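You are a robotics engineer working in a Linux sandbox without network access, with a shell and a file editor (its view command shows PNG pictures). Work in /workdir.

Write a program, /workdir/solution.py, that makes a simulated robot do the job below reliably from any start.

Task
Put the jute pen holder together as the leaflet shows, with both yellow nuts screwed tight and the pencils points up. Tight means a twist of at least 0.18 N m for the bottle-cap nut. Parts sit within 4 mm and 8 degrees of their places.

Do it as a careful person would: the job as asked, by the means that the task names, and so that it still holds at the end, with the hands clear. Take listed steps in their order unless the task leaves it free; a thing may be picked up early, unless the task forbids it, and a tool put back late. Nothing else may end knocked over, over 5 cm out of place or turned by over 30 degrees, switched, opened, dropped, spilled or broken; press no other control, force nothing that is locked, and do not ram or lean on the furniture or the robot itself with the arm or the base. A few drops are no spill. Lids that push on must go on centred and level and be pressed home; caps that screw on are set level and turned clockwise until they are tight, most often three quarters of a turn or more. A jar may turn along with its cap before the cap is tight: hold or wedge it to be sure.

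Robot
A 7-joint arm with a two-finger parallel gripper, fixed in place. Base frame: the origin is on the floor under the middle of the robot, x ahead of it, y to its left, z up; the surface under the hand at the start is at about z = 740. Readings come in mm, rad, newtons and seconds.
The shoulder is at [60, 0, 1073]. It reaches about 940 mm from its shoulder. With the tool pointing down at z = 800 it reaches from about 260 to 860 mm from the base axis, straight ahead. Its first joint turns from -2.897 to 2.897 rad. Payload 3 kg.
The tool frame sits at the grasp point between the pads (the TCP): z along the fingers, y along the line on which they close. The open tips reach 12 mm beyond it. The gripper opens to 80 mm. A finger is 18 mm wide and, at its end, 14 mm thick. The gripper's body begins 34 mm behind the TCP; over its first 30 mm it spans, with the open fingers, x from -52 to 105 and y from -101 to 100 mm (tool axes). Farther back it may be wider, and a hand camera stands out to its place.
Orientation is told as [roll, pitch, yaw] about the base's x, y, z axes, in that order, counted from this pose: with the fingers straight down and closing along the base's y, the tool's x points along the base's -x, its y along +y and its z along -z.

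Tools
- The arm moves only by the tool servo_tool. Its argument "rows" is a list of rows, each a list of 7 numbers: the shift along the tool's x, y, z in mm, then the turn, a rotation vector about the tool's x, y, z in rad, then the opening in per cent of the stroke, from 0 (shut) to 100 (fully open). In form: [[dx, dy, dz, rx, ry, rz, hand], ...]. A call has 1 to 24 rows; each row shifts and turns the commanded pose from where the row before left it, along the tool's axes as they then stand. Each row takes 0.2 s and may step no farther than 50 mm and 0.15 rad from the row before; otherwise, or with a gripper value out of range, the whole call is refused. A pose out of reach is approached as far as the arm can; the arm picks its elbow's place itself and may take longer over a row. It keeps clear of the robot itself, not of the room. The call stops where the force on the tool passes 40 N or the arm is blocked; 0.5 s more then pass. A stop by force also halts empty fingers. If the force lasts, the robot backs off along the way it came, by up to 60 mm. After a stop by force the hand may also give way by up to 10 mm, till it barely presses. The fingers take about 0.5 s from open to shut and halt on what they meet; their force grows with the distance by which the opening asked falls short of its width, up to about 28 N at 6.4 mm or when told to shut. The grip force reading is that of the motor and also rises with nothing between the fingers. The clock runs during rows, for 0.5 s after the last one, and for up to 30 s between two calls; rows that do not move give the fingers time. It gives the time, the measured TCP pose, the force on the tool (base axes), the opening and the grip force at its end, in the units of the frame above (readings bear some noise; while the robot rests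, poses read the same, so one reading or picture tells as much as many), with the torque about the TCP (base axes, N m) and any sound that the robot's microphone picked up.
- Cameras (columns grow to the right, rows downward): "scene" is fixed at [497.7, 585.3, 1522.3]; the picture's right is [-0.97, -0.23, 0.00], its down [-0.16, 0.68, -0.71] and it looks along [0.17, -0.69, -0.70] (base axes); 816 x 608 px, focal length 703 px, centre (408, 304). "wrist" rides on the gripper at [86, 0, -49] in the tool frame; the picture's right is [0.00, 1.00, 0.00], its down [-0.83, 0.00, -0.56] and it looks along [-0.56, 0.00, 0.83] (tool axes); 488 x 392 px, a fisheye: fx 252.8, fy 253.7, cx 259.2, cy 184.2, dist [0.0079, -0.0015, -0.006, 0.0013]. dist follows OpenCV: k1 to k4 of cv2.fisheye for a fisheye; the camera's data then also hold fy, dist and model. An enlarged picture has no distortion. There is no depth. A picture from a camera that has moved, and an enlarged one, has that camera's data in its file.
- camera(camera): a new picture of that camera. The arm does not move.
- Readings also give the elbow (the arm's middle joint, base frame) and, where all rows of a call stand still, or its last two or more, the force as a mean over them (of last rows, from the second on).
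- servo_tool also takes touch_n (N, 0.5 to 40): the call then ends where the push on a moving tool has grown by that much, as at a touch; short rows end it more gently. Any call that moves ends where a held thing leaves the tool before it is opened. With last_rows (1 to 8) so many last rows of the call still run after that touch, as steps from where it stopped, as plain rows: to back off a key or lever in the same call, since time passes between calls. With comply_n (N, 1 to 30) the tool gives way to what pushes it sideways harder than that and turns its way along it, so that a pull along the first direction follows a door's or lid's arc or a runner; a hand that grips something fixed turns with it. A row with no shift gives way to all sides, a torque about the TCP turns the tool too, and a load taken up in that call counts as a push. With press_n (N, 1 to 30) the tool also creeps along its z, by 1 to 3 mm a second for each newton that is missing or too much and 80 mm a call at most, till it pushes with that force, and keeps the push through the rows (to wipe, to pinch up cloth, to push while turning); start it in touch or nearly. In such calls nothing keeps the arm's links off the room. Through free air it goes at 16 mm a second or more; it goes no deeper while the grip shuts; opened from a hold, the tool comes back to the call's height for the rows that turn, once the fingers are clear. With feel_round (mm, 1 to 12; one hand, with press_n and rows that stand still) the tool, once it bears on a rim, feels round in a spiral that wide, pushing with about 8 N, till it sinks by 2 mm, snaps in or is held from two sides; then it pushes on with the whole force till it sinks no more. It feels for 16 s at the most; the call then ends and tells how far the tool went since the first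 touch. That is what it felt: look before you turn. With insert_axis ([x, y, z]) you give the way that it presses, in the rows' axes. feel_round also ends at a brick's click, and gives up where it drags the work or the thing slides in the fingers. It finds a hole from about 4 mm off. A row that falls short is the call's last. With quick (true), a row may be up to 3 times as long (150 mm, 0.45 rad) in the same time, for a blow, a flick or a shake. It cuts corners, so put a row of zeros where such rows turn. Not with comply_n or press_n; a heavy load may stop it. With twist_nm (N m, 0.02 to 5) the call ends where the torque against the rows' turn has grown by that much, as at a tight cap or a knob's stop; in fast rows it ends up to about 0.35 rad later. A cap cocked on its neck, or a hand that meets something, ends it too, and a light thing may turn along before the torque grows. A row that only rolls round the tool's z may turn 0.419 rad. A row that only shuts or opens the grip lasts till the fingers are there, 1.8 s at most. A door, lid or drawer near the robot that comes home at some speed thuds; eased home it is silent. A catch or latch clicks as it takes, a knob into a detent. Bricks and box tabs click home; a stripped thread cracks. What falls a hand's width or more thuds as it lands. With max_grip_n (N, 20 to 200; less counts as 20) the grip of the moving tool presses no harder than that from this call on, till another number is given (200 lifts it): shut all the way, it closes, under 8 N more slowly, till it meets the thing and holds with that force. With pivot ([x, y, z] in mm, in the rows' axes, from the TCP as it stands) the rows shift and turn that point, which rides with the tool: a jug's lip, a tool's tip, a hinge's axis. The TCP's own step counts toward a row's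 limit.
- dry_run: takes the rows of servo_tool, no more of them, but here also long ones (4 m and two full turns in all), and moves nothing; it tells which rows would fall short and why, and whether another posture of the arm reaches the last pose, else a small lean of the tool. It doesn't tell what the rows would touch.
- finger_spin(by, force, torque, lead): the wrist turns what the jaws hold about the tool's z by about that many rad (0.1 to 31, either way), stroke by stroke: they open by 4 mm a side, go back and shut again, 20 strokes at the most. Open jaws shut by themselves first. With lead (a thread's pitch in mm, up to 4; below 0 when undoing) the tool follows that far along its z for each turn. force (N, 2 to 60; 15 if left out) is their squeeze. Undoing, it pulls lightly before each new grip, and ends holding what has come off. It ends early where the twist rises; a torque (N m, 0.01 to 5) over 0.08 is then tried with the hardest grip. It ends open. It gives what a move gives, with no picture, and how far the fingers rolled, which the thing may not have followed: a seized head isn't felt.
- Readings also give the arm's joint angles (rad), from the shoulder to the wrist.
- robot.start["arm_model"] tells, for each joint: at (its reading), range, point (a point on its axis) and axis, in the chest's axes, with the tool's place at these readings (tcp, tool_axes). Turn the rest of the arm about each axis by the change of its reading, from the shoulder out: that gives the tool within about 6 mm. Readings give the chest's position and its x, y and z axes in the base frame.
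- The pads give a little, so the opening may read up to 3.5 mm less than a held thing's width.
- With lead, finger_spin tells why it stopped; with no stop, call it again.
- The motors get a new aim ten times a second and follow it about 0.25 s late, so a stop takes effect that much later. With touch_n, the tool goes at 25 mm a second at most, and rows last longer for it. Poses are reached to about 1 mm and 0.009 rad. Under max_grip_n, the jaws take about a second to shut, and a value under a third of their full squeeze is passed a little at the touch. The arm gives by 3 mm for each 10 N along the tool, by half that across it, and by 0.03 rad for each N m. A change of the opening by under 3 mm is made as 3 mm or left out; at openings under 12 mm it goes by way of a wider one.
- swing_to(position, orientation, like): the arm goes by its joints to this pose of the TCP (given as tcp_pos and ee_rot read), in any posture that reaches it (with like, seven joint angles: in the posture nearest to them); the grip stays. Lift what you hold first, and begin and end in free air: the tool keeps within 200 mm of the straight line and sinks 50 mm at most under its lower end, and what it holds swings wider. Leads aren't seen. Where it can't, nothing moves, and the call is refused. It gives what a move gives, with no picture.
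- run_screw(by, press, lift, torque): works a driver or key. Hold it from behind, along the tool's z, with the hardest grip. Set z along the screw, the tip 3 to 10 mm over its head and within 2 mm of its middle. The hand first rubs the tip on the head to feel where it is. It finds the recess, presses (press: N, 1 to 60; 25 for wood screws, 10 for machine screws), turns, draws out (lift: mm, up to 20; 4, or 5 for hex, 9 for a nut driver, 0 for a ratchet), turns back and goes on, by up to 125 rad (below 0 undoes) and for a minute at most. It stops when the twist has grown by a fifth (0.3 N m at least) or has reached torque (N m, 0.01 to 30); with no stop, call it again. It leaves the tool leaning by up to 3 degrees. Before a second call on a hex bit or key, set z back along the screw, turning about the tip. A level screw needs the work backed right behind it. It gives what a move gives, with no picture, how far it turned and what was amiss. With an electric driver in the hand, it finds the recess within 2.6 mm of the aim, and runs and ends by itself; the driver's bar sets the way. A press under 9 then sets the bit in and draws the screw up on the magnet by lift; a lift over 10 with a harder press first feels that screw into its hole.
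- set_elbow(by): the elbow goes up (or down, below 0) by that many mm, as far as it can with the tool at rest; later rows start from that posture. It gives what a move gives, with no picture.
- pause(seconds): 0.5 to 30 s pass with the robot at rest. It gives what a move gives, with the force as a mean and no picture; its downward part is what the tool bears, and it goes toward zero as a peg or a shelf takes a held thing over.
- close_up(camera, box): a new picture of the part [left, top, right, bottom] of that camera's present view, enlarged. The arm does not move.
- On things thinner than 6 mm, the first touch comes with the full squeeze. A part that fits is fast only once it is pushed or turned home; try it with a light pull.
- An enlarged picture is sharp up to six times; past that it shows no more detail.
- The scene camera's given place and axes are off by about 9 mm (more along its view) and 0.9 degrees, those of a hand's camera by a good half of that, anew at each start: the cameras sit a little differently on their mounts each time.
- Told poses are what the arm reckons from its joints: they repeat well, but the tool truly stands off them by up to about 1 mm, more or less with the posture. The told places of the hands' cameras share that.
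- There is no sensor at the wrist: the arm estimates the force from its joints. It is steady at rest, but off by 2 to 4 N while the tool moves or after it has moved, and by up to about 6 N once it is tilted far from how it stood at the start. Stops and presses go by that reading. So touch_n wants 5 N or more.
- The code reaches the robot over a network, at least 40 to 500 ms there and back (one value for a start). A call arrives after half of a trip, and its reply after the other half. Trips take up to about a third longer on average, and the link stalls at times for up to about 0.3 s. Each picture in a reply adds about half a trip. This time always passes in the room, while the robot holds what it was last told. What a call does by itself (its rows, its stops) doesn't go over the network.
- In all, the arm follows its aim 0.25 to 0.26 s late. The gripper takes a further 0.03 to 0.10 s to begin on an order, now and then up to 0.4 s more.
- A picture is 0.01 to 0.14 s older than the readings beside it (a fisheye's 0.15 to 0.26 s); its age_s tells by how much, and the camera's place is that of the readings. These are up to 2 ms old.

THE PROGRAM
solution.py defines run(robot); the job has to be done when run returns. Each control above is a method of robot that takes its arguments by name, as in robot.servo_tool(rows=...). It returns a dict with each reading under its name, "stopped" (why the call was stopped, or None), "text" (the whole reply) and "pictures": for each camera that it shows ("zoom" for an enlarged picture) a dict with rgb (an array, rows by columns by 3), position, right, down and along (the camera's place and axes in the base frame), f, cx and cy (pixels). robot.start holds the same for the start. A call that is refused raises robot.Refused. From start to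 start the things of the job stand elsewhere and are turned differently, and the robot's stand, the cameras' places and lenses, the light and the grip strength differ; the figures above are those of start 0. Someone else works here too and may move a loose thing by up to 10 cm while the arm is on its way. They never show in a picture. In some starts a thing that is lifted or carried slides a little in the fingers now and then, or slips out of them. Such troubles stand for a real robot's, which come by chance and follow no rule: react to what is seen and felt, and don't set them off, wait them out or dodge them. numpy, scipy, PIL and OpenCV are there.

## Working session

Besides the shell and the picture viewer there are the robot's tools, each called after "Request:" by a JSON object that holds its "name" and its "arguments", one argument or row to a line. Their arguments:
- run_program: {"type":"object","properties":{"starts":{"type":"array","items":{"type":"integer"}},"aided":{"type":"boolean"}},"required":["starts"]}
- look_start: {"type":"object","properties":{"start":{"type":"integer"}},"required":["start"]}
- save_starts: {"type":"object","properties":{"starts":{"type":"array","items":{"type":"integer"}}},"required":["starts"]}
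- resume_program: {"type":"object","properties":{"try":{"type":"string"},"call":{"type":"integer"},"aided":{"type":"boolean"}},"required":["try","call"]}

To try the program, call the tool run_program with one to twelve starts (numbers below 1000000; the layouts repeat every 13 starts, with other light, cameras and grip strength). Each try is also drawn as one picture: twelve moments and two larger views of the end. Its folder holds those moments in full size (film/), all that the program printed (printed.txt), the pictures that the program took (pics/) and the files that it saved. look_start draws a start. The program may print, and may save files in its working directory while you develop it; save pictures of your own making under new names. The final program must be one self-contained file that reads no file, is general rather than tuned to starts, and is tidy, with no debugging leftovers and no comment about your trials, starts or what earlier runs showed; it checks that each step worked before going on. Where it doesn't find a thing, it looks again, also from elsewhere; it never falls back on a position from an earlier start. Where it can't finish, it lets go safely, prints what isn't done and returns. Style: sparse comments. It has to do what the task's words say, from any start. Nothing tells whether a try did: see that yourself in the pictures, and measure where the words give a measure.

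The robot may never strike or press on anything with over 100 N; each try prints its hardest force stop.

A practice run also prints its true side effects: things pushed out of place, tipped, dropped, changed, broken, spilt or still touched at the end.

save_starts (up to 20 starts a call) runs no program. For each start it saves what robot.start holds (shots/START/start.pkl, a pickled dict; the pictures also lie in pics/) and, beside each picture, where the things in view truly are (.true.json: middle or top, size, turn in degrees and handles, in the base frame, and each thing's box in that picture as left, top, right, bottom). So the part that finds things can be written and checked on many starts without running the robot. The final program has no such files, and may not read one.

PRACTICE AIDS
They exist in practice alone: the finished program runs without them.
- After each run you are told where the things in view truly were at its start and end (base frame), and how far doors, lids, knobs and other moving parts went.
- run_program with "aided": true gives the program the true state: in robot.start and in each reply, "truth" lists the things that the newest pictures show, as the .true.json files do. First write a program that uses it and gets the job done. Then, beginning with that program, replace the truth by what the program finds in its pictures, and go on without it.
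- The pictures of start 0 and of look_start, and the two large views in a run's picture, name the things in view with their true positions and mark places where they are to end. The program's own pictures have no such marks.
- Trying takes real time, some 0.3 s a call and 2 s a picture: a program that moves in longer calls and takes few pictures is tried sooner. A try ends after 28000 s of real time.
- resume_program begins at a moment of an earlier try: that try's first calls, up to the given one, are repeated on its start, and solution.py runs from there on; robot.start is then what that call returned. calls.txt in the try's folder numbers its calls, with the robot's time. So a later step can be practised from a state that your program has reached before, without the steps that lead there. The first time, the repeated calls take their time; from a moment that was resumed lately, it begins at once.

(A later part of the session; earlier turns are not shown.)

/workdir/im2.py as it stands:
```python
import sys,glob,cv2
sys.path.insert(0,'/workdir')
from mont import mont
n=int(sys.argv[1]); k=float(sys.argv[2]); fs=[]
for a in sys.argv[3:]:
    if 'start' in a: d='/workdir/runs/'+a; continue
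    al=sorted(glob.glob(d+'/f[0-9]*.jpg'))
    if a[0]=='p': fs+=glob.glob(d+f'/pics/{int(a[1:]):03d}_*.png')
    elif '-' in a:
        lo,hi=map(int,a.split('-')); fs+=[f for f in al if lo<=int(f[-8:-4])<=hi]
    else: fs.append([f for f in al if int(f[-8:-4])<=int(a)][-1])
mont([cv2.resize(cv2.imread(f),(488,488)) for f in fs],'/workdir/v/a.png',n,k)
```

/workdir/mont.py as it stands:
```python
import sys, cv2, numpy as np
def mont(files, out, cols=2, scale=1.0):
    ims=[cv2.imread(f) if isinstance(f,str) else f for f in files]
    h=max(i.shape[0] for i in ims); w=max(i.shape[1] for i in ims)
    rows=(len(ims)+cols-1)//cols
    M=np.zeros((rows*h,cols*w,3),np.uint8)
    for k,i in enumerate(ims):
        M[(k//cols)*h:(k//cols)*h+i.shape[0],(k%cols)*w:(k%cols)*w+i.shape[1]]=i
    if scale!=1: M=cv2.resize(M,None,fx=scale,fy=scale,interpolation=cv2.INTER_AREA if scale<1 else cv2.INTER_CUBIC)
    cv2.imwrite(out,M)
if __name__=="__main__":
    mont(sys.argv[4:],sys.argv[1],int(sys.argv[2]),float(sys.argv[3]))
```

Request:
{"name": "run_program", "arguments": {
  "starts": [65,66,67,68,69,70,71,72,73,74,75,76],
  "aided": true
}}

```text
start 65: the program ran to its end; ended at 1251 s after 796 calls; force stops 0; side effects: none; picture: runs/024_start65/film.png
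truly, at the start (base frame, mm): marble pen holder base middle [678.0, -79.0, 773.0], turned -136.0 degrees; tall twine-wound can middle [807.0, 162.0, 798.0], turned -94.0 degrees; short twine-wound can middle [900.0, 121.0, 775.0], turned -110.0 degrees; white cotton reel middle [697.0, 173.0, 757.0], turned -174.0 degrees; white cotton reel middle [531.0, -177.0, 757.0], turned 7.0 degrees; plywood yoke middle [764.0, -166.0, 758.0], turned -134.0 degrees; red bangle middle [349.0, -275.0, 746.0], turned -34.0 degrees; green bangle middle [675.0, -253.0, 746.0], turned 59.0 degrees; green bangle middle [418.0, -29.0, 746.0], turned 107.0 degrees; red bangle middle [680.0, -404.0, 746.0], turned -27.0 degrees; orange divider middle [879.0, 7.0, 772.0], turned -134.0 degrees; blue divider middle [911.0, -23.0, 772.0], turned -134.0 degrees; red colouring pencil middle [594.0, -307.0, 758.0], turned 136.0 degrees; yellow colouring pencil middle [617.0, -334.0, 758.0], turned -44.0 degrees; blue colouring pencil middle [567.0, -281.0, 758.0], turned -44.0 degrees; bottle-cap nut middle [494.0, 71.0, 747.0], turned -160.0 degrees
truly, at the end (base frame, mm): marble pen holder base middle [679.0, -77.0, 773.0], turned -136.0 degrees; tall twine-wound can middle [715.0, -67.0, 816.0], turned -110.0 degrees; short twine-wound can middle [666.0, -112.0, 793.0], turned -76.0 degrees; white cotton reel middle [614.0, -162.0, 775.0], turned 154.0 degrees; white cotton reel middle [766.0, -16.0, 775.0], turned 31.0 degrees; plywood yoke middle [689.0, -90.0, 794.0], turned -136.0 degrees; red bangle middle [713.0, -66.0, 803.0], turned 0.0 degrees; green bangle middle [716.0, -66.0, 815.0], turned -176.0 degrees; green bangle middle [667.0, -112.0, 803.0], turned 11.0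 degrees; red bangle middle [666.0, -111.0, 815.0], turned 27.0 degrees; orange divider middle [666.0, -112.0, 816.0], turned -136.0 degrees; blue divider middle [666.0, -112.0, 816.0], turned -46.0 degrees; red colouring pencil middle [680.0, -19.0, 828.0], turned -37.0 degrees; yellow colouring pencil middle [654.0, -48.0, 829.0], turned 28.0 degrees; blue colouring pencil middle [624.0, -76.0, 829.0], turned 30.0 degrees; bottle-cap nut middle [614.0, -162.0, 804.0], turned 153.0 degrees
Trying to fit the reel: the reel slipped out.
Trying to fit the yoke: the yoke slipped out.
Trying to fit the nut: the nut slipped out.
Trying to tighten the nut: the nut does not come tight.
Trying to fit the green bangle: the green bangle slipped out.
Trying to fit the green bangle: the green bangle slipped out.
calls 796 clock 1250.6 left 0 setbacks 6

start 66: the program ran to its end; ended at 1172 s after 774 calls; force stops 0; side effects: none; picture: runs/024_start66/film.png
truly, at the start (base frame, mm): marble pen holder base middle [281.0, -543.0, 773.0], turned 176.0 degrees; tall twine-wound can middle [551.0, -402.0, 798.0], turned 43.0 degrees; short twine-wound can middle [478.0, -555.0, 775.0], turned -91.0 degrees; white cotton reel middle [353.0, -367.0, 757.0], turned 56.0 degrees; white cotton reel middle [553.0, -591.0, 757.0], turned 168.0 degrees; plywood yoke middle [278.0, -686.0, 758.0], turned 178.0 degrees; red bangle middle [113.0, -444.0, 746.0], turned -2.0 degrees; green bangle middle [68.0, -548.0, 746.0], turned 11.0 degrees; green bangle middle [-15.0, -701.0, 746.0], turned -96.0 degrees; red bangle middle [129.0, -315.0, 746.0], turned 60.0 degrees; orange divider middle [485.0, -658.0, 772.0], turned 178.0 degrees; blue divider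 middle [483.0, -702.0, 772.0], turned 178.0 degrees; red colouring pencil middle [60.0, -653.0, 758.0], turned 88.0 degrees; yellow colouring pencil middle [59.0, -688.0, 758.0], turned -92.0 degrees; blue colouring pencil middle [62.0, -616.0, 758.0], turned -92.0 degrees; bottle-cap nut middle [264.0, -408.0, 747.0], turned 65.0 degrees
truly, at the end (base frame, mm): marble pen holder base middle [283.0, -541.0, 773.0], turned 176.0 degrees; tall twine-wound can middle [315.0, -560.0, 816.0], turned 19.0 degrees; short twine-wound can middle [249.0, -553.0, 793.0], turned -112.0 degrees; white cotton reel middle [387.0, -564.0, 775.0], turned 61.0 degrees; white cotton reel middle [178.0, -550.0, 775.0], turned -136.0 degrees; plywood yoke middle [282.0, -557.0, 794.0], turned 175.0 degrees; red bangle middle [250.0, -553.0, 815.0], turned -65.0 degrees; green bangle middle [248.0, -554.0, 803.0], turned -18.0 degrees; green bangle middle [316.0, -560.0, 815.0], turned -11.0 degrees; red bangle middle [315.0, -561.0, 803.0], turned 76.0 degrees; orange divider middle [249.0, -553.0, 816.0], turned 177.0 degrees; blue divider middle [249.0, -553.0, 816.0], turned -94.0 degrees; red colouring pencil middle [329.0, -503.0, 828.0], turned -100.0 degrees; yellow colouring pencil middle [286.0, -500.0, 828.0], turned -30.0 degrees; blue colouring pencil middle [245.0, -497.0, 828.0], turned -37.0 degrees; bottle-cap nut middle [177.0, -549.0, 804.0], turned -41.0 degrees
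Trying to fit the nut: the nut slipped out.
Trying to fit the green bangle: the green bangle slipped out.
Trying to fit the blue divider: the blue divider slipped out.
Trying to fit the red pencil: the red pencil slipped out.
calls 774 clock 1172.1 left 0 setbacks 4

start 67: the program ran to its end; ended at 1505 s after 896 calls; force stops 0; side effects: none; picture: runs/024_start67/film.png
truly, at the start (base frame, mm): marble pen holder base middle [613.0, 289.0, 773.0], turned -101.0 degrees; tall twine-wound can middle [613.0, 502.0, 798.0], turned -72.0 degrees; short twine-wound can middle [371.0, 407.0, 775.0], turned 125.0 degrees; white cotton reel middle [591.0, 583.0, 757.0], turned -76.0 degrees; white cotton reel middle [758.0, 528.0, 757.0], turned 46.0 degrees; plywood yoke middle [729.0, 244.0, 758.0], turned -95.0 degrees; red bangle middle [524.0, -23.0, 746.0], turned -152.0 degrees; green bangle middle [406.0, -7.0, 746.0], turned -159.0 degrees; green bangle middle [404.0, 96.0, 746.0], turned 97.0 degrees; red bangle middle [535.0, 76.0, 746.0], turned 17.0 degrees; orange divider middle [711.0, 452.0, 772.0], turned -95.0 degrees; blue divider middle [755.0, 448.0, 772.0], turned -95.0 degrees; red colouring pencil middle [685.0, 28.0, 758.0], turned 175.0 degrees; yellow colouring pencil middle [720.0, 25.0, 758.0], turned -5.0 degrees; blue colouring pencil middle [648.0, 31.0, 758.0], turned -5.0 degrees; bottle-cap nut middle [479.0, 210.0, 747.0], turned -11.0 degrees
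truly, at the end (base frame, mm): marble pen holder base middle [613.0, 289.0, 773.0], turned -102.0 degrees; tall twine-wound can middle [636.0, 318.0, 816.0], turned -85.0 degrees; short twine-wound can middle [623.0, 253.0, 793.0], turned 103.0 degrees; white cotton reel middle [649.0, 388.0, 775.0], turned -179.0 degrees; white cotton reel middle [607.0, 182.0, 775.0], turned -6.0 degrees; plywood yoke middle [629.0, 285.0, 794.0], turned -102.0 degrees; red bangle middle [635.0, 318.0, 803.0], turned -105.0 degrees; green bangle middle [623.0, 253.0, 803.0], turned 148.0 degrees; green bangle middle [636.0, 319.0, 815.0], turned 105.0 degrees; red bangle middle [624.0, 253.0, 815.0], turned -74.0 degrees; orange divider middle [624.0, 253.0, 816.0], turned -102.0 degrees; blue divider middle [624.0, 252.0, 816.0], turned -11.0 degrees; red colouring pencil middle [581.0, 339.0, 828.0], turned -9.0 degrees; yellow colouring pencil middle [573.0, 297.0, 829.0], turned 63.0 degrees; blue colouring pencil middle [564.0, 256.0, 828.0], turned 63.0 degrees; bottle-cap nut middle [608.0, 183.0, 804.0], turned -66.0 degrees
Trying to fit the yoke: the yoke slipped out.
Trying to fit the nut: the nut slipped out.
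Trying to fit the nut: the nut is not to be found.
Trying to fit the nut: the nut slipped out.
Trying to fit the green bangle: the green bangle slipped out.
Trying to fit the red bangle: the red bangle slipped out.
Trying to fit the orange divider: the orange divider slipped out.
calls 896 clock 1505.1 left 0 setbacks 7

start 68: the program ran to its end; ended at 1327 s after 829 calls; force stops 0; side effects: none; picture: runs/024_start68/film.png
truly, at the start (base frame, mm): marble pen holder base middle [508.0, 405.0, 773.0], turned -88.0 degrees; tall twine-wound can middle [293.0, 559.0, 798.0], turned -110.0 degrees; short twine-wound can middle [367.0, 645.0, 775.0], turned -180.0 degrees; white cotton reel middle [336.0, 451.0, 757.0], turned 21.0 degrees; white cotton reel middle [377.0, 229.0, 757.0], turned -142.0 degrees; plywood yoke middle [662.0, 361.0, 758.0], turned -90.0 degrees; red bangle middle [325.0, 367.0, 746.0], turned 68.0 degrees; green bangle middle [311.0, 166.0, 746.0], turned 179.0 degrees; green bangle middle [450.0, 170.0, 746.0], turned 99.0 degrees; red bangle middle [781.0, 153.0, 746.0], turned 171.0 degrees; orange divider middle [626.0, 566.0, 772.0], turned -90.0 degrees; blue divider middle [670.0, 566.0, 772.0], turned -90.0 degrees; red colouring pencil middle [636.0, 142.0, 758.0], turned 180.0 degrees; yellow colouring pencil middle [670.0, 142.0, 758.0], turned 0.0 degrees; blue colouring pencil middle [598.0, 142.0, 758.0], turned 0.0 degrees; bottle-cap nut middle [473.0, 706.0, 747.0], turned -72.0 degrees
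truly, at the end (base frame, mm): marble pen holder base middle [507.0, 405.0, 773.0], turned -89.0 degrees; tall twine-wound can middle [523.0, 438.0, 816.0], turned -140.0 degrees; short twine-wound can middle [523.0, 372.0, 793.0], turned 138.0 degrees; white cotton reel middle [525.0, 301.0, 775.0], turned -88.0 degrees; white cotton reel middle [520.0, 511.0, 775.0], turned -130.0 degrees; plywood yoke middle [524.0, 405.0, 794.0], turned -89.0 degrees; red bangle middle [523.0, 438.0, 803.0], turned 58.0 degrees; green bangle middle [524.0, 372.0, 803.0], turned 101.0 degrees; green bangle middle [523.0, 439.0, 815.0], turned 121.0 degrees; red bangle middle [524.0, 373.0, 815.0], turned -137.0 degrees; orange divider middle [523.0, 373.0, 816.0], turned -90.0 degrees; blue divider middle [523.0, 373.0, 816.0], turned 1.0 degrees; red colouring pencil middle [465.0, 445.0, 828.0], turned 5.0 degrees; yellow colouring pencil middle [467.0, 407.0, 829.0], turned -127.0 degrees; blue colouring pencil middle [467.0, 362.0, 828.0], turned 78.0 degrees; bottle-cap nut middle [520.0, 510.0, 804.0], turned 171.0 degrees
Trying to fit the orange divider: the orange divider slipped out.
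Trying to fit the blue divider: the blue divider slipped out.
Trying to fit the blue divider: the blue divider has slid in the fingers.
Trying to fit the yellow pencil: the yellow pencil slipped out.
calls 829 clock 1326.7 left 0 setbacks 4

start 69: the program ran to its end; ended at 1431 s after 920 calls; force stops 0; side effects: none; picture: runs/024_start69/film.png
truly, at the start (base frame, mm): marble pen holder base middle [488.0, 563.0, 773.0], turned -55.0 degrees; tall twine-wound can middle [261.0, 650.0, 798.0], turned -169.0 degrees; short twine-wound can middle [348.0, 542.0, 775.0], turned -25.0 degrees; white cotton reel middle [283.0, 441.0, 757.0], turned 63.0 degrees; white cotton reel middle [341.0, 744.0, 757.0], turned -2.0 degrees; plywood yoke middle [588.0, 630.0, 758.0], turned -52.0 degrees; red bangle middle [372.0, 332.0, 746.0], turned -95.0 degrees; green bangle middle [455.0, 266.0, 746.0], turned -116.0 degrees; green bangle middle [589.0, 413.0, 746.0], turned 35.0 degrees; red bangle middle [628.0, 328.0, 746.0], turned -116.0 degrees; orange divider middle [432.0, 769.0, 772.0], turned -52.0 degrees; blue divider middle [467.0, 796.0, 772.0], turned -52.0 degrees; red colouring pencil middle [704.0, 442.0, 758.0], turned -142.0 degrees; yellow colouring pencil middle [731.0, 463.0, 758.0], turned 38.0 degrees; blue colouring pencil middle [674.0, 419.0, 758.0], turned 38.0 degrees; bottle-cap nut middle [185.0, 744.0, 747.0], turned -125.0 degrees
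truly, at the end (base frame, mm): marble pen holder base middle [485.0, 564.0, 773.0], turned -55.0 degrees; tall twine-wound can middle [480.0, 601.0, 816.0], turned 176.0 degrees; short twine-wound can middle [517.0, 547.0, 793.0], turned -28.0 degrees; white cotton reel middle [439.0, 660.0, 775.0], turned 168.0 degrees; white cotton reel middle [557.0, 487.0, 775.0], turned 12.0 degrees; plywood yoke middle [499.0, 573.0, 794.0], turned -55.0 degrees; red bangle middle [480.0, 603.0, 803.0], turned -30.0 degrees; green bangle middle [516.0, 547.0, 803.0], turned -161.0 degrees; green bangle middle [480.0, 600.0, 815.0], turned 61.0 degrees; red bangle middle [517.0, 547.0, 815.0], turned -141.0 degrees; orange divider middle [516.0, 546.0, 816.0], turned 124.0 degrees; blue divider middle [516.0, 546.0, 816.0], turned 35.0 degrees; red colouring pencil middle [428.0, 575.0, 828.0], turned 57.0 degrees; yellow colouring pencil middle [451.0, 541.0, 829.0], turned 88.0 degrees; blue colouring pencil middle [475.0, 507.0, 828.0], turned 87.0 degrees; bottle-cap nut middle [558.0, 487.0, 804.0], turned 140.0 degrees
Trying to fit the yoke: the yoke slipped out.
Trying to fit the nut: the nut slipped out.
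Trying to fit the nut: the nut is not to be found.
Trying to fit the red bangle: the red bangle slipped out.
Trying to fit the green bangle: the green bangle slipped out.
Trying to fit the green bangle: the green bangle slipped out.
calls 920 clock 1431.4 left 0 setbacks 6

start 70: the program ran to its end; ended at 2110 s after 1244 calls; force stops 0; side effects: none; picture: runs/024_start70/film.png
truly, at the start (base frame, mm): marble pen holder base middle [603.0, -232.0, 773.0], turned -136.0 degrees; tall twine-wound can middle [848.0, -15.0, 798.0], turned -98.0 degrees; short twine-wound can middle [656.0, 87.0, 775.0], turned -57.0 degrees; white cotton reel middle [949.0, -65.0, 757.0], turned -70.0 degrees; white cotton reel middle [612.0, -93.0, 757.0], turned 159.0 degrees; plywood yoke middle [737.0, -311.0, 758.0], turned -135.0 degrees; red bangle middle [277.0, -283.0, 746.0], turned -78.0 degrees; green bangle middle [418.0, -378.0, 746.0], turned -87.0 degrees; green bangle middle [411.0, -197.0, 746.0], turned 157.0 degrees; red bangle middle [636.0, -410.0, 746.0], turned 23.0 degrees; orange divider middle [857.0, -141.0, 772.0], turned -135.0 degrees; blue divider middle [888.0, -172.0, 772.0], turned -135.0 degrees; red colouring pencil middle [565.0, -449.0, 758.0], turned 135.0 degrees; yellow colouring pencil middle [589.0, -473.0, 758.0], turned -45.0 degrees; blue colouring pencil middle [538.0, -422.0, 758.0], turned -45.0 degrees; bottle-cap nut middle [704.0, 13.0, 747.0], turned -31.0 degrees
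truly, at the end (base frame, mm): marble pen holder base middle [603.0, -232.0, 773.0], turned -135.0 degrees; tall twine-wound can middle [638.0, -219.0, 816.0], turned -123.0 degrees; short twine-wound can middle [591.0, -267.0, 793.0], turned -93.0 degrees; white cotton reel middle [540.0, -317.0, 775.0], turned 11.0 degrees; white cotton reel middle [690.0, -169.0, 775.0], turned -159.0 degrees; plywood yoke middle [615.0, -244.0, 794.0], turned -135.0 degrees; red bangle middle [638.0, -219.0, 803.0], turned -54.0 degrees; green bangle middle [639.0, -219.0, 815.0], turned 28.0 degrees; green bangle middle [592.0, -268.0, 803.0], turned 91.0 degrees; red bangle middle [592.0, -268.0, 815.0], turned 137.0 degrees; orange divider middle [591.0, -269.0, 816.0], turned -135.0 degrees; blue divider middle [591.0, -268.0, 816.0], turned -45.0 degrees; red colouring pencil middle [605.0, -172.0, 828.0], turned -103.0 degrees; yellow colouring pencil middle [574.0, -203.0, 828.0], turned 11.0 degrees; blue colouring pencil middle [544.0, -232.0, 829.0], turned 167.0 degrees; bottle-cap nut middle [689.0, -169.0, 804.0], turned -52.0 degrees
Trying to fit the green bangle: the green bangle slipped out.
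Trying to fit the blue divider: the blue divider slipped out.
Trying to fit the red pencil: the red pencil slipped out.
Trying to fit the yellow pencil: the yellow pencil slipped out.
Trying to fit the blue pencil: the blue pencil slipped out.
calls 1244 clock 2109.6 left 0 setbacks 5

start 71: the program ran to its end; ended at 973 s after 558 calls; force stops 0; side effects: none; picture: runs/024_start71/film.png
truly, at the start (base frame, mm): marble pen holder base middle [517.0, 451.0, 773.0], turned -83.0 degrees; tall twine-wound can middle [303.0, 542.0, 798.0], turned 152.0 degrees; short twine-wound can middle [318.0, 667.0, 775.0], turned -55.0 degrees; white cotton reel middle [548.0, 632.0, 757.0], turned -8.0 degrees; white cotton reel middle [515.0, 710.0, 757.0], turned -127.0 degrees; plywood yoke middle [637.0, 457.0, 758.0], turned -88.0 degrees; red bangle middle [295.0, 455.0, 746.0], turned -94.0 degrees; green bangle middle [318.0, 342.0, 746.0], turned 82.0 degrees; green bangle middle [491.0, 187.0, 746.0], turned 69.0 degrees; red bangle middle [830.0, 216.0, 746.0], turned -9.0 degrees; orange divider middle [591.0, 660.0, 772.0], turned -88.0 degrees; blue divider middle [635.0, 662.0, 772.0], turned -88.0 degrees; red colouring pencil middle [622.0, 237.0, 758.0], turned -178.0 degrees; yellow colouring pencil middle [656.0, 238.0, 758.0], turned 2.0 degrees; blue colouring pencil middle [584.0, 235.0, 758.0], turned 2.0 degrees; bottle-cap nut middle [383.0, 531.0, 747.0], turned 92.0 degrees
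truly, at the end (base frame, mm): marble pen holder base middle [517.0, 452.0, 773.0], turned -83.0 degrees; tall twine-wound can middle [530.0, 487.0, 816.0], turned 128.0 degrees; short twine-wound can middle [537.0, 421.0, 793.0], turned -78.0 degrees; white cotton reel middle [522.0, 558.0, 775.0], turned -91.0 degrees; white cotton reel middle [545.0, 350.0, 775.0], turned -70.0 degrees; plywood yoke middle [533.0, 454.0, 794.0], turned -83.0 degrees; red bangle middle [530.0, 487.0, 803.0], turned -108.0 degrees; green bangle middle [538.0, 420.0, 803.0], turned -2.0 degrees; green bangle middle [529.0, 487.0, 815.0], turned 66.0 degrees; red bangle middle [830.0, 216.0, 746.0], turned -9.0 degrees; orange divider middle [591.0, 660.0, 772.0], turned -88.0 degrees; blue divider middle [635.0, 662.0, 772.0], turned -88.0 degrees; red colouring pencil middle [622.0, 237.0, 758.0], turned -178.0 degrees; yellow colouring pencil middle [656.0, 238.0, 758.0], turned 2.0 degrees; blue colouring pencil middle [584.0, 235.0, 758.0], turned 2.0 degrees; bottle-cap nut middle [521.0, 558.0, 804.0], turned 38.0 degrees
Trying to fit the red bangle: the red bangle cannot be gripped where it is.
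Trying to fit the red bangle: the red bangle cannot be gripped where it is.
Trying to fit the red bangle: the red bangle cannot be gripped where it is.
Trying to fit the red bangle: the red bangle cannot be gripped where it is.
Trying to fit the red bangle: the red bangle cannot be gripped where it is.
Trying to fit the red bangle: the red bangle cannot be gripped where it is.
Trying to fit the red bangle: the red bangle cannot be gripped where it is.
Trying to fit the red bangle: the red bangle cannot be gripped where it is.
Trying to fit the red bangle: the red bangle cannot be gripped where it is.
Trying to fit the red bangle: the red bangle cannot be gripped where it is.
calls 558 clock 973.1 left 6 setbacks 10

start 72: the program ran to its end; ended at 1309 s after 860 calls; force stops 1, the hardest at 40 N; side effects: none; picture: runs/024_start72/film.png
truly, at the start (base frame, mm): marble pen holder base middle [531.0, 382.0, 773.0], turned -106.0 degrees; tall twine-wound can middle [620.0, 639.0, 798.0], turned -77.0 degrees; short twine-wound can middle [499.0, 581.0, 775.0], turned -118.0 degrees; white cotton reel middle [349.0, 494.0, 757.0], turned 67.0 degrees; white cotton reel middle [706.0, 609.0, 757.0], turned -147.0 degrees; plywood yoke middle [682.0, 325.0, 758.0], turned -94.0 degrees; red bangle middle [673.0, 217.0, 746.0], turned -72.0 degrees; green bangle middle [731.0, 22.0, 746.0], turned -91.0 degrees; green bangle middle [314.0, 57.0, 746.0], turned 83.0 degrees; red bangle middle [488.0, 158.0, 746.0], turned 93.0 degrees; orange divider middle [659.0, 532.0, 772.0], turned -94.0 degrees; blue divider middle [703.0, 529.0, 772.0], turned -94.0 degrees; red colouring pencil middle [644.0, 108.0, 758.0], turned 176.0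 degrees; yellow colouring pencil middle [678.0, 105.0, 758.0], turned -4.0 degrees; blue colouring pencil middle [606.0, 110.0, 758.0], turned -4.0 degrees; bottle-cap nut middle [377.0, 386.0, 747.0], turned 40.0 degrees
truly, at the end (base frame, mm): marble pen holder base middle [531.0, 382.0, 773.0], turned -107.0 degrees; tall twine-wound can middle [556.0, 409.0, 816.0], turned -44.0 degrees; short twine-wound can middle [537.0, 347.0, 793.0], turned -142.0 degrees; white cotton reel middle [577.0, 478.0, 775.0], turned 41.0 degrees; white cotton reel middle [517.0, 278.0, 775.0], turned -75.0 degrees; plywood yoke middle [547.0, 378.0, 794.0], turned -107.0 degrees; red bangle middle [536.0, 347.0, 815.0], turned -79.0 degrees; green bangle middle [556.0, 409.0, 815.0], turned -57.0 degrees; green bangle middle [537.0, 347.0, 803.0], turned 27.0 degrees; red bangle middle [556.0, 408.0, 803.0], turned 116.0 degrees; orange divider middle [539.0, 347.0, 816.0], turned -108.0 degrees; blue divider middle [539.0, 347.0, 816.0], turned -16.0 degrees; red colouring pencil middle [504.0, 434.0, 828.0], turned -31.0 degrees; yellow colouring pencil middle [492.0, 395.0, 828.0], turned 93.0 degrees; blue colouring pencil middle [480.0, 354.0, 828.0], turned 77.0 degrees; bottle-cap nut middle [577.0, 478.0, 804.0], turned 108.0 degrees
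Trying to fit the short can: the short can slipped out.
Trying to fit the reel: the reel slipped out.
Trying to fit the reel: the hand met something on its way down.
Trying to fit the reel: the hand met something on its way down.
Trying to fit the reel: the hand met something on its way down.
Trying to fit the yoke: the yoke slipped out.
Trying to fit the nut: the nut slipped out.
Trying to fit the nut: the nut slipped out.
calls 860 clock 1308.6 left 0 setbacks 8

start 73: the program ran to its end; ended at 2630 s after 1398 calls; force stops 0; side effects: none; picture: runs/024_start73/film.png
truly, at the start (base frame, mm): marble pen holder base middle [591.0, 185.0, 773.0], turned -88.0 degrees; tall twine-wound can middle [344.0, 453.0, 798.0], turned -23.0 degrees; short twine-wound can middle [596.0, 483.0, 775.0], turned -33.0 degrees; white cotton reel middle [702.0, 475.0, 757.0], turned -173.0 degrees; white cotton reel middle [415.0, 22.0, 757.0], turned -138.0 degrees; plywood yoke middle [708.0, 182.0, 758.0], turned -83.0 degrees; red bangle middle [527.0, -107.0, 746.0], turned -113.0 degrees; green bangle middle [513.0, -234.0, 746.0], turned -117.0 degrees; green bangle middle [419.0, 93.0, 746.0], turned -73.0 degrees; red bangle middle [624.0, -115.0, 746.0], turned 89.0 degrees; orange divider middle [647.0, 381.0, 772.0], turned -83.0 degrees; blue divider middle [690.0, 387.0, 772.0], turned -83.0 degrees; red colouring pencil middle [711.0, -38.0, 758.0], turned -173.0 degrees; yellow colouring pencil middle [745.0, -34.0, 758.0], turned 7.0 degrees; blue colouring pencil middle [673.0, -43.0, 758.0], turned 7.0 degrees; bottle-cap nut middle [404.0, 349.0, 747.0], turned -31.0 degrees
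truly, at the end (base frame, mm): marble pen holder base middle [591.0, 186.0, 773.0], turned -89.0 degrees; tall twine-wound can middle [606.0, 219.0, 816.0], turned -35.0 degrees; short twine-wound can middle [607.0, 152.0, 793.0], turned -125.0 degrees; white cotton reel middle [610.0, 80.0, 775.0], turned -72.0 degrees; white cotton reel middle [604.0, 291.0, 775.0], turned 59.0 degrees; plywood yoke middle [608.0, 185.0, 794.0], turned -89.0 degrees; red bangle middle [527.0, -107.0, 746.0], turned -113.0 degrees; green bangle middle [513.0, -234.0, 746.0], turned -117.0 degrees; green bangle middle [419.0, 94.0, 746.0], turned -73.0 degrees; red bangle middle [625.0, -115.0, 746.0], turned 89.0 degrees; orange divider middle [647.0, 381.0, 772.0], turned -83.0 degrees; blue divider middle [690.0, 387.0, 772.0], turned -83.0 degrees; red colouring pencil middle [711.0, -38.0, 758.0], turned -173.0 degrees; yellow colouring pencil middle [745.0, -34.0, 758.0], turned 7.0 degrees; blue colouring pencil middle [673.0, -43.0, 758.0], turned 7.0 degrees; bottle-cap nut middle [609.0, 81.0, 804.0], turned -92.0 degrees
Trying to fit the short can: the short can slipped out.
Trying to fit the short can: the short can slipped out.
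Trying to fit the tall can: the tall can slipped out.
Trying to fit the reel: the reel slipped out.
Trying to fit the yoke: the yoke slipped out.
Trying to fit the nut: the nut slipped out.
Trying to fit the nut: the nut is not to be found.
Trying to fit the nut: the nut is not to be found.
Trying to fit the nut: the nut is not to be found.
Trying to fit the nut: the nut is not to be found.
Trying to fit the nut: the nut is not to be found.
Trying to fit the nut: the nut is not to be found.
Trying to fit the nut: the nut is not to be found.
Trying to fit the nut: the nut is not to be found.
Trying to fit the nut: the nut is not to be found.
Trying to fit the nut: the nut is not to be found.
Trying to fit the nut: the nut is not to be found.
Trying to fit the nut: the nut is not to be found.
Trying to fit the nut: the nut is not to be found.
f, *a, **k)
  File "solution.py", line 1805, in search
    raise Setback(f"the {kind} is not to be found")
          ~~~~~~~^^^^^^^^^^^^^^^^^^^^^^^^^^^^^^^^^^
  File "solution.py", line 2459, in _sb
    if _S[n] > _LIM[0] or _S["clock"] > _LIM[1]: raise KeyboardInterrupt("dev abort")
                                                 ^^^^^^^^^^^^^^^^^^^^^^^^^^^^^^^^^^^^
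KeyboardInterrupt: dev abort

calls 1398 clock 2629.8 left 11 setbacks 20

start 74: the program ran to its end; ended at 1401 s after 788 calls; force stops 0; side effects: none; picture: runs/024_start74/film.png
truly, at the start (base frame, mm): marble pen holder base middle [589.0, 275.0, 773.0], turned -83.0 degrees; tall twine-wound can middle [663.0, 498.0, 798.0], turned -116.0 degrees; short twine-wound can middle [444.0, 515.0, 775.0], turned -165.0 degrees; white cotton reel middle [590.0, 526.0, 757.0], turned -92.0 degrees; white cotton reel middle [827.0, 419.0, 757.0], turned 110.0 degrees; plywood yoke middle [772.0, 256.0, 758.0], turned -94.0 degrees; red bangle middle [422.0, 341.0, 746.0], turned -152.0 degrees; green bangle middle [404.0, 53.0, 746.0], turned -60.0 degrees; green bangle middle [617.0, 80.0, 746.0], turned 131.0 degrees; red bangle middle [493.0, -85.0, 746.0], turned -1.0 degrees; orange divider middle [749.0, 463.0, 772.0], turned -94.0 degrees; blue divider middle [793.0, 460.0, 772.0], turned -94.0 degrees; red colouring pencil middle [732.0, 39.0, 758.0], turned 176.0 degrees; yellow colouring pencil middle [766.0, 36.0, 758.0], turned -4.0 degrees; blue colouring pencil middle [695.0, 41.0, 758.0], turned -4.0 degrees; bottle-cap nut middle [482.0, 60.0, 747.0], turned -14.0 degrees
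truly, at the end (base frame, mm): marble pen holder base middle [589.0, 276.0, 773.0], turned -83.0 degrees; tall twine-wound can middle [601.0, 310.0, 816.0], turned -132.0 degrees; short twine-wound can middle [608.0, 244.0, 793.0], turned 169.0 degrees; white cotton reel middle [593.0, 381.0, 775.0], turned 174.0 degrees; white cotton reel middle [617.0, 174.0, 775.0], turned 89.0 degrees; plywood yoke middle [605.0, 278.0, 794.0], turned -84.0 degrees; red bangle middle [608.0, 243.0, 815.0], turned 124.0 degrees; green bangle middle [609.0, 245.0, 803.0], turned -115.0 degrees; green bangle middle [601.0, 309.0, 815.0], turned -174.0 degrees; red bangle middle [600.0, 310.0, 803.0], turned 41.0 degrees; orange divider middle [608.0, 244.0, 816.0], turned -84.0 degrees; blue divider middle [608.0, 244.0, 816.0], turned 6.0 degrees; red colouring pencil middle [543.0, 312.0, 828.0], turned -88.0 degrees; yellow colouring pencil middle [547.0, 271.0, 828.0], turned 32.0 degrees; blue colouring pencil middle [552.0, 230.0, 829.0], turned 65.0 degrees; bottle-cap nut middle [593.0, 382.0, 804.0], turned 22.0 degrees
Trying to fit the red pencil: the red pencil slipped out.
Trying to fit the yellow pencil: the yellow pencil does not pass the base.
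Trying to fit the yellow pencil: the yellow pencil has slid in the fingers.
calls 788 clock 1401.1 left 0 setbacks 3

start 75: the program ran to its end; ended at 686 s after 450 calls; force stops 0; side effects: none; picture: runs/024_start75/film.png
truly, at the start (base frame, mm): marble pen holder base middle [713.0, 172.0, 773.0], turned -94.0 degrees; tall twine-wound can middle [779.0, 463.0, 798.0], turned -134.0 degrees; short twine-wound can middle [672.0, 370.0, 775.0], turned -139.0 degrees; white cotton reel middle [712.0, 465.0, 757.0], turned 104.0 degrees; white cotton reel middle [490.0, 102.0, 757.0], turned 65.0 degrees; plywood yoke middle [843.0, 174.0, 758.0], turned -90.0 degrees; red bangle middle [531.0, 211.0, 746.0], turned 150.0 degrees; green bangle middle [643.0, -58.0, 746.0], turned 71.0 degrees; green bangle middle [579.0, 96.0, 746.0], turned -2.0 degrees; red bangle middle [500.0, -89.0, 746.0], turned 122.0 degrees; orange divider middle [805.0, 379.0, 772.0], turned -90.0 degrees; blue divider middle [849.0, 379.0, 772.0], turned -90.0 degrees; red colouring pencil middle [820.0, -45.0, 758.0], turned -180.0 degrees; yellow colouring pencil middle [854.0, -45.0, 758.0], turned 0.0 degrees; blue colouring pencil middle [782.0, -46.0, 758.0], turned 0.0 degrees; bottle-cap nut middle [522.0, 457.0, 747.0], turned -154.0 degrees
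truly, at the end (base frame, mm): marble pen holder base middle [713.0, 172.0, 773.0], turned -94.0 degrees; tall twine-wound can middle [730.0, 204.0, 816.0], turned -106.0 degrees; short twine-wound can middle [726.0, 138.0, 793.0], turned -155.0 degrees; white cotton reel middle [722.0, 67.0, 775.0], turned 119.0 degrees; white cotton reel middle [738.0, 276.0, 775.0], turned 103.0 degrees; plywood yoke middle [773.0, 176.0, 772.0], turned -88.0 degrees; red bangle middle [531.0, 211.0, 746.0], turned 150.0 degrees; green bangle middle [643.0, -58.0, 746.0], turned 71.0 degrees; green bangle middle [579.0, 96.0, 746.0], turned -2.0 degrees; red bangle middle [500.0, -89.0, 746.0], turned 122.0 degrees; orange divider middle [805.0, 379.0, 772.0], turned -90.0 degrees; blue divider middle [849.0, 379.0, 772.0], turned -90.0 degrees; red colouring pencil middle [820.0, -45.0, 758.0], turned -180.0 degrees; yellow colouring pencil middle [854.0, -45.0, 758.0], turned 0.0 degrees; blue colouring pencil middle [782.0, -46.0, 758.0], turned 0.0 degrees; bottle-cap nut middle [522.0, 457.0, 747.0], turned -154.0 degrees
Trying to fit the short can: the short can slipped out.
Trying to fit the yoke: the yoke slipped out.
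Trying to fit the yoke: the yoke cannot be gripped where it is.
Trying to fit the yoke: the yoke cannot be gripped where it is.
Trying to fit the yoke: the yoke cannot be gripped where it is.
Trying to fit the yoke: the yoke cannot be gripped where it is.
Trying to fit the yoke: the yoke cannot be gripped where it is.
Trying to fit the yoke: the yoke cannot be gripped where it is.
Trying to fit the yoke: the yoke cannot be gripped where it is.
Trying to fit the yoke: the yoke cannot be gripped where it is.
Trying to fit the yoke: the yoke cannot be gripped where it is.
calls 450 clock 685.6 left 14 setbacks 11

start 76: the program ran to its end; ended at 1385 s after 794 calls; force stops 0; side effects: none; picture: runs/024_start76/film.png
truly, at the start (base frame, mm): marble pen holder base middle [566.0, 252.0, 773.0], turned -97.0 degrees; tall twine-wound can middle [400.0, 438.0, 798.0], turned -172.0 degrees; short twine-wound can middle [432.0, 538.0, 775.0], turned 77.0 degrees; white cotton reel middle [580.0, 511.0, 757.0], turned -33.0 degrees; white cotton reel middle [484.0, 396.0, 757.0], turned 178.0 degrees; plywood yoke middle [680.0, 243.0, 758.0], turned -95.0 degrees; red bangle middle [348.0, 220.0, 746.0], turned 129.0 degrees; green bangle middle [375.0, 71.0, 746.0], turned 172.0 degrees; green bangle middle [769.0, 17.0, 746.0], turned -63.0 degrees; red bangle middle [483.0, 56.0, 746.0], turned 164.0 degrees; orange divider middle [661.0, 451.0, 772.0], turned -95.0 degrees; blue divider middle [705.0, 447.0, 772.0], turned -95.0 degrees; red colouring pencil middle [637.0, 27.0, 758.0], turned 175.0 degrees; yellow colouring pencil middle [671.0, 24.0, 758.0], turned -5.0 degrees; blue colouring pencil middle [600.0, 30.0, 758.0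], turned -5.0 degrees; bottle-cap nut middle [565.0, 426.0, 747.0], turned -174.0 degrees
truly, at the end (base frame, mm): marble pen holder base middle [565.0, 252.0, 773.0], turned -97.0 degrees; tall twine-wound can middle [585.0, 283.0, 816.0], turned 163.0 degrees; short twine-wound can middle [578.0, 217.0, 793.0], turned 62.0 degrees; white cotton reel middle [569.0, 146.0, 775.0], turned -130.0 degrees; white cotton reel middle [594.0, 354.0, 775.0], turned 180.0 degrees; plywood yoke middle [582.0, 249.0, 794.0], turned -97.0 degrees; red bangle middle [586.0, 282.0, 803.0], turned 112.0 degrees; green bangle middle [579.0, 219.0, 803.0], turned 105.0 degrees; green bangle middle [584.0, 283.0, 815.0], turned 21.0 degrees; red bangle middle [579.0, 218.0, 815.0], turned 97.0 degrees; orange divider middle [580.0, 217.0, 816.0], turned -97.0 degrees; blue divider middle [579.0, 217.0, 816.0], turned -6.0 degrees; red colouring pencil middle [530.0, 297.0, 828.0], turned -12.0 degrees; yellow colouring pencil middle [524.0, 257.0, 828.0], turned 68.0 degrees; blue colouring pencil middle [519.0, 214.0, 829.0], turned 62.0 degrees; bottle-cap nut middle [594.0, 354.0, 804.0], turned 134.0 degrees
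Trying to fit the orange divider: the orange divider slipped out.
Trying to fit the blue divider: the blue divider slipped out.
Trying to fit the yellow pencil: the yellow pencil slipped out.
calls 794 clock 1384.7 left 0 setbacks 3
```

```bash
cd /workdir; python an.py 024_start71 | cut -c1-330 | tail -14; python an.py 024_start65 | grep TIGHTEN | sed 's/<stopped: stopped in row \([0-9]*\)[^>]*>/s\1/g' | cut -c1-400; ls runs/024_start71/f0* | tail -5; python im2.py 3 0.9 024_start71 450-480
```

```text
 473 red bangle     <planning rough=True False 0.9s> <planning rough=True False 0.9s> <blockers []> <!!! SETBACK the red bangle cannot be gripped where it is>
 473 red bangle     <SEARCH red bangle [831.52 216.78 746.79]> 92(e1.9) <CONFIRM True red bangle [831.5 216.7 746.9] tilt 0 TRUTH [([530.0, 487.0, 803.0], -108.0, 0), ([830.0, 216.0, 746.0], -9.0, 0)]> False
 485 red bangle     <planning rough=True False 1.0s> <planning rough=True False 1.0s> <blockers []> <!!! SETBACK the red bangle cannot be gripped where it is>
 485 red bangle     <SEARCH red bangle [831.48 216.73 746.86]> 86(e2.1) <CONFIRM True red bangle [831.8 216.9 746.6] tilt 0 TRUTH [([530.0, 487.0, 803.0], -108.0, 0), ([830.0, 216.0, 746.0], -9.0, 0)]> False
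 497 red bangle     <planning rough=True False 1.0s> <planning rough=True False 1.0s> <blockers []> <!!! SETBACK the red bangle cannot be gripped where it is>
 497 red bangle     <SEARCH red bangle [831.81 216.86 746.6 ]> 84(e2.0) <CONFIRM True red bangle [831.6 216.9 746.8] tilt 0 TRUTH [([530.0, 487.0, 803.0], -108.0, 0), ([830.0, 216.0, 746.0], -9.0, 0)]> False
 509 red bangle     <planning rough=True False 1.0s> <planning rough=True False 1.0s> <blockers []> <!!! SETBACK the red bangle cannot be gripped where it is>
 509 red bangle     <SEARCH red bangle [831.61 216.88 746.77]> 85(e2.0) <CONFIRM True red bangle [831.6 217.  746.7] tilt 0 TRUTH [([530.0, 487.0, 803.0], -108.0, 0), ([830.0, 216.0, 746.0], -9.0, 0)]> False
 521 red bangle     <planning rough=True False 1.0s> <planning rough=True False 1.0s> <blockers []> <!!! SETBACK the red bangle cannot be gripped where it is>
 521 red bangle     <SEARCH red bangle [831.61 216.98 746.7 ]> 95(e1.9) <CONFIRM True red bangle [831.5 216.5 746.9] tilt 0 TRUTH [([530.0, 487.0, 803.0], -108.0, 0), ([830.0, 216.0, 746.0], -9.0, 0)]> False
 533 red bangle     <planning rough=True False 1.0s> <planning rough=True False 1.0s> <blockers []> <!!! SETBACK the red bangle cannot be gripped where it is>
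 533 red bangle     <SEARCH red bangle [831.54 216.46 746.95]> 95(e1.8) <CONFIRM True red bangle [831.4 216.7 746.9] tilt 0 TRUTH [([530.0, 487.0, 803.0], -108.0, 0), ([830.0, 216.0, 746.0], -9.0, 0)]> False
 545 red bangle     <planning rough=True False 1.1s> <planning rough=True False 1.1s> <blockers []> <!!! SETBACK the red bangle cannot be gripped where it is>
 545 red bangle     <SEARCH red bangle [831.37 216.67 746.88]> 90(e2.0) <CONFIRM True red bangle [831.5 216.8 746.8] tilt 0 TRUTH [([530.0, 487.0, 803.0], -108.0, 0), ([830.0, 216.0, 746.0], -9.0, 0)]> False
 282 TIGHTEN        88 . . . . . . . - s4 T s5 T b55 75 <tight after 1080>
 361 TIGHTEN        89 . . . . . . . . - s10 T - s3 T - s2 T - - - s2 T - <!!! SETBACK the nut does not come tight>
 459 TIGHTEN        89 s3 T s3 T b89 87 <tight after 1080>
runs/024_start71/f0533.jpg
runs/024_start71/f0543.jpg
runs/024_start71/f0545.jpg
runs/024_start71/f0555.jpg
runs/024_start71/f0557.jpg
```

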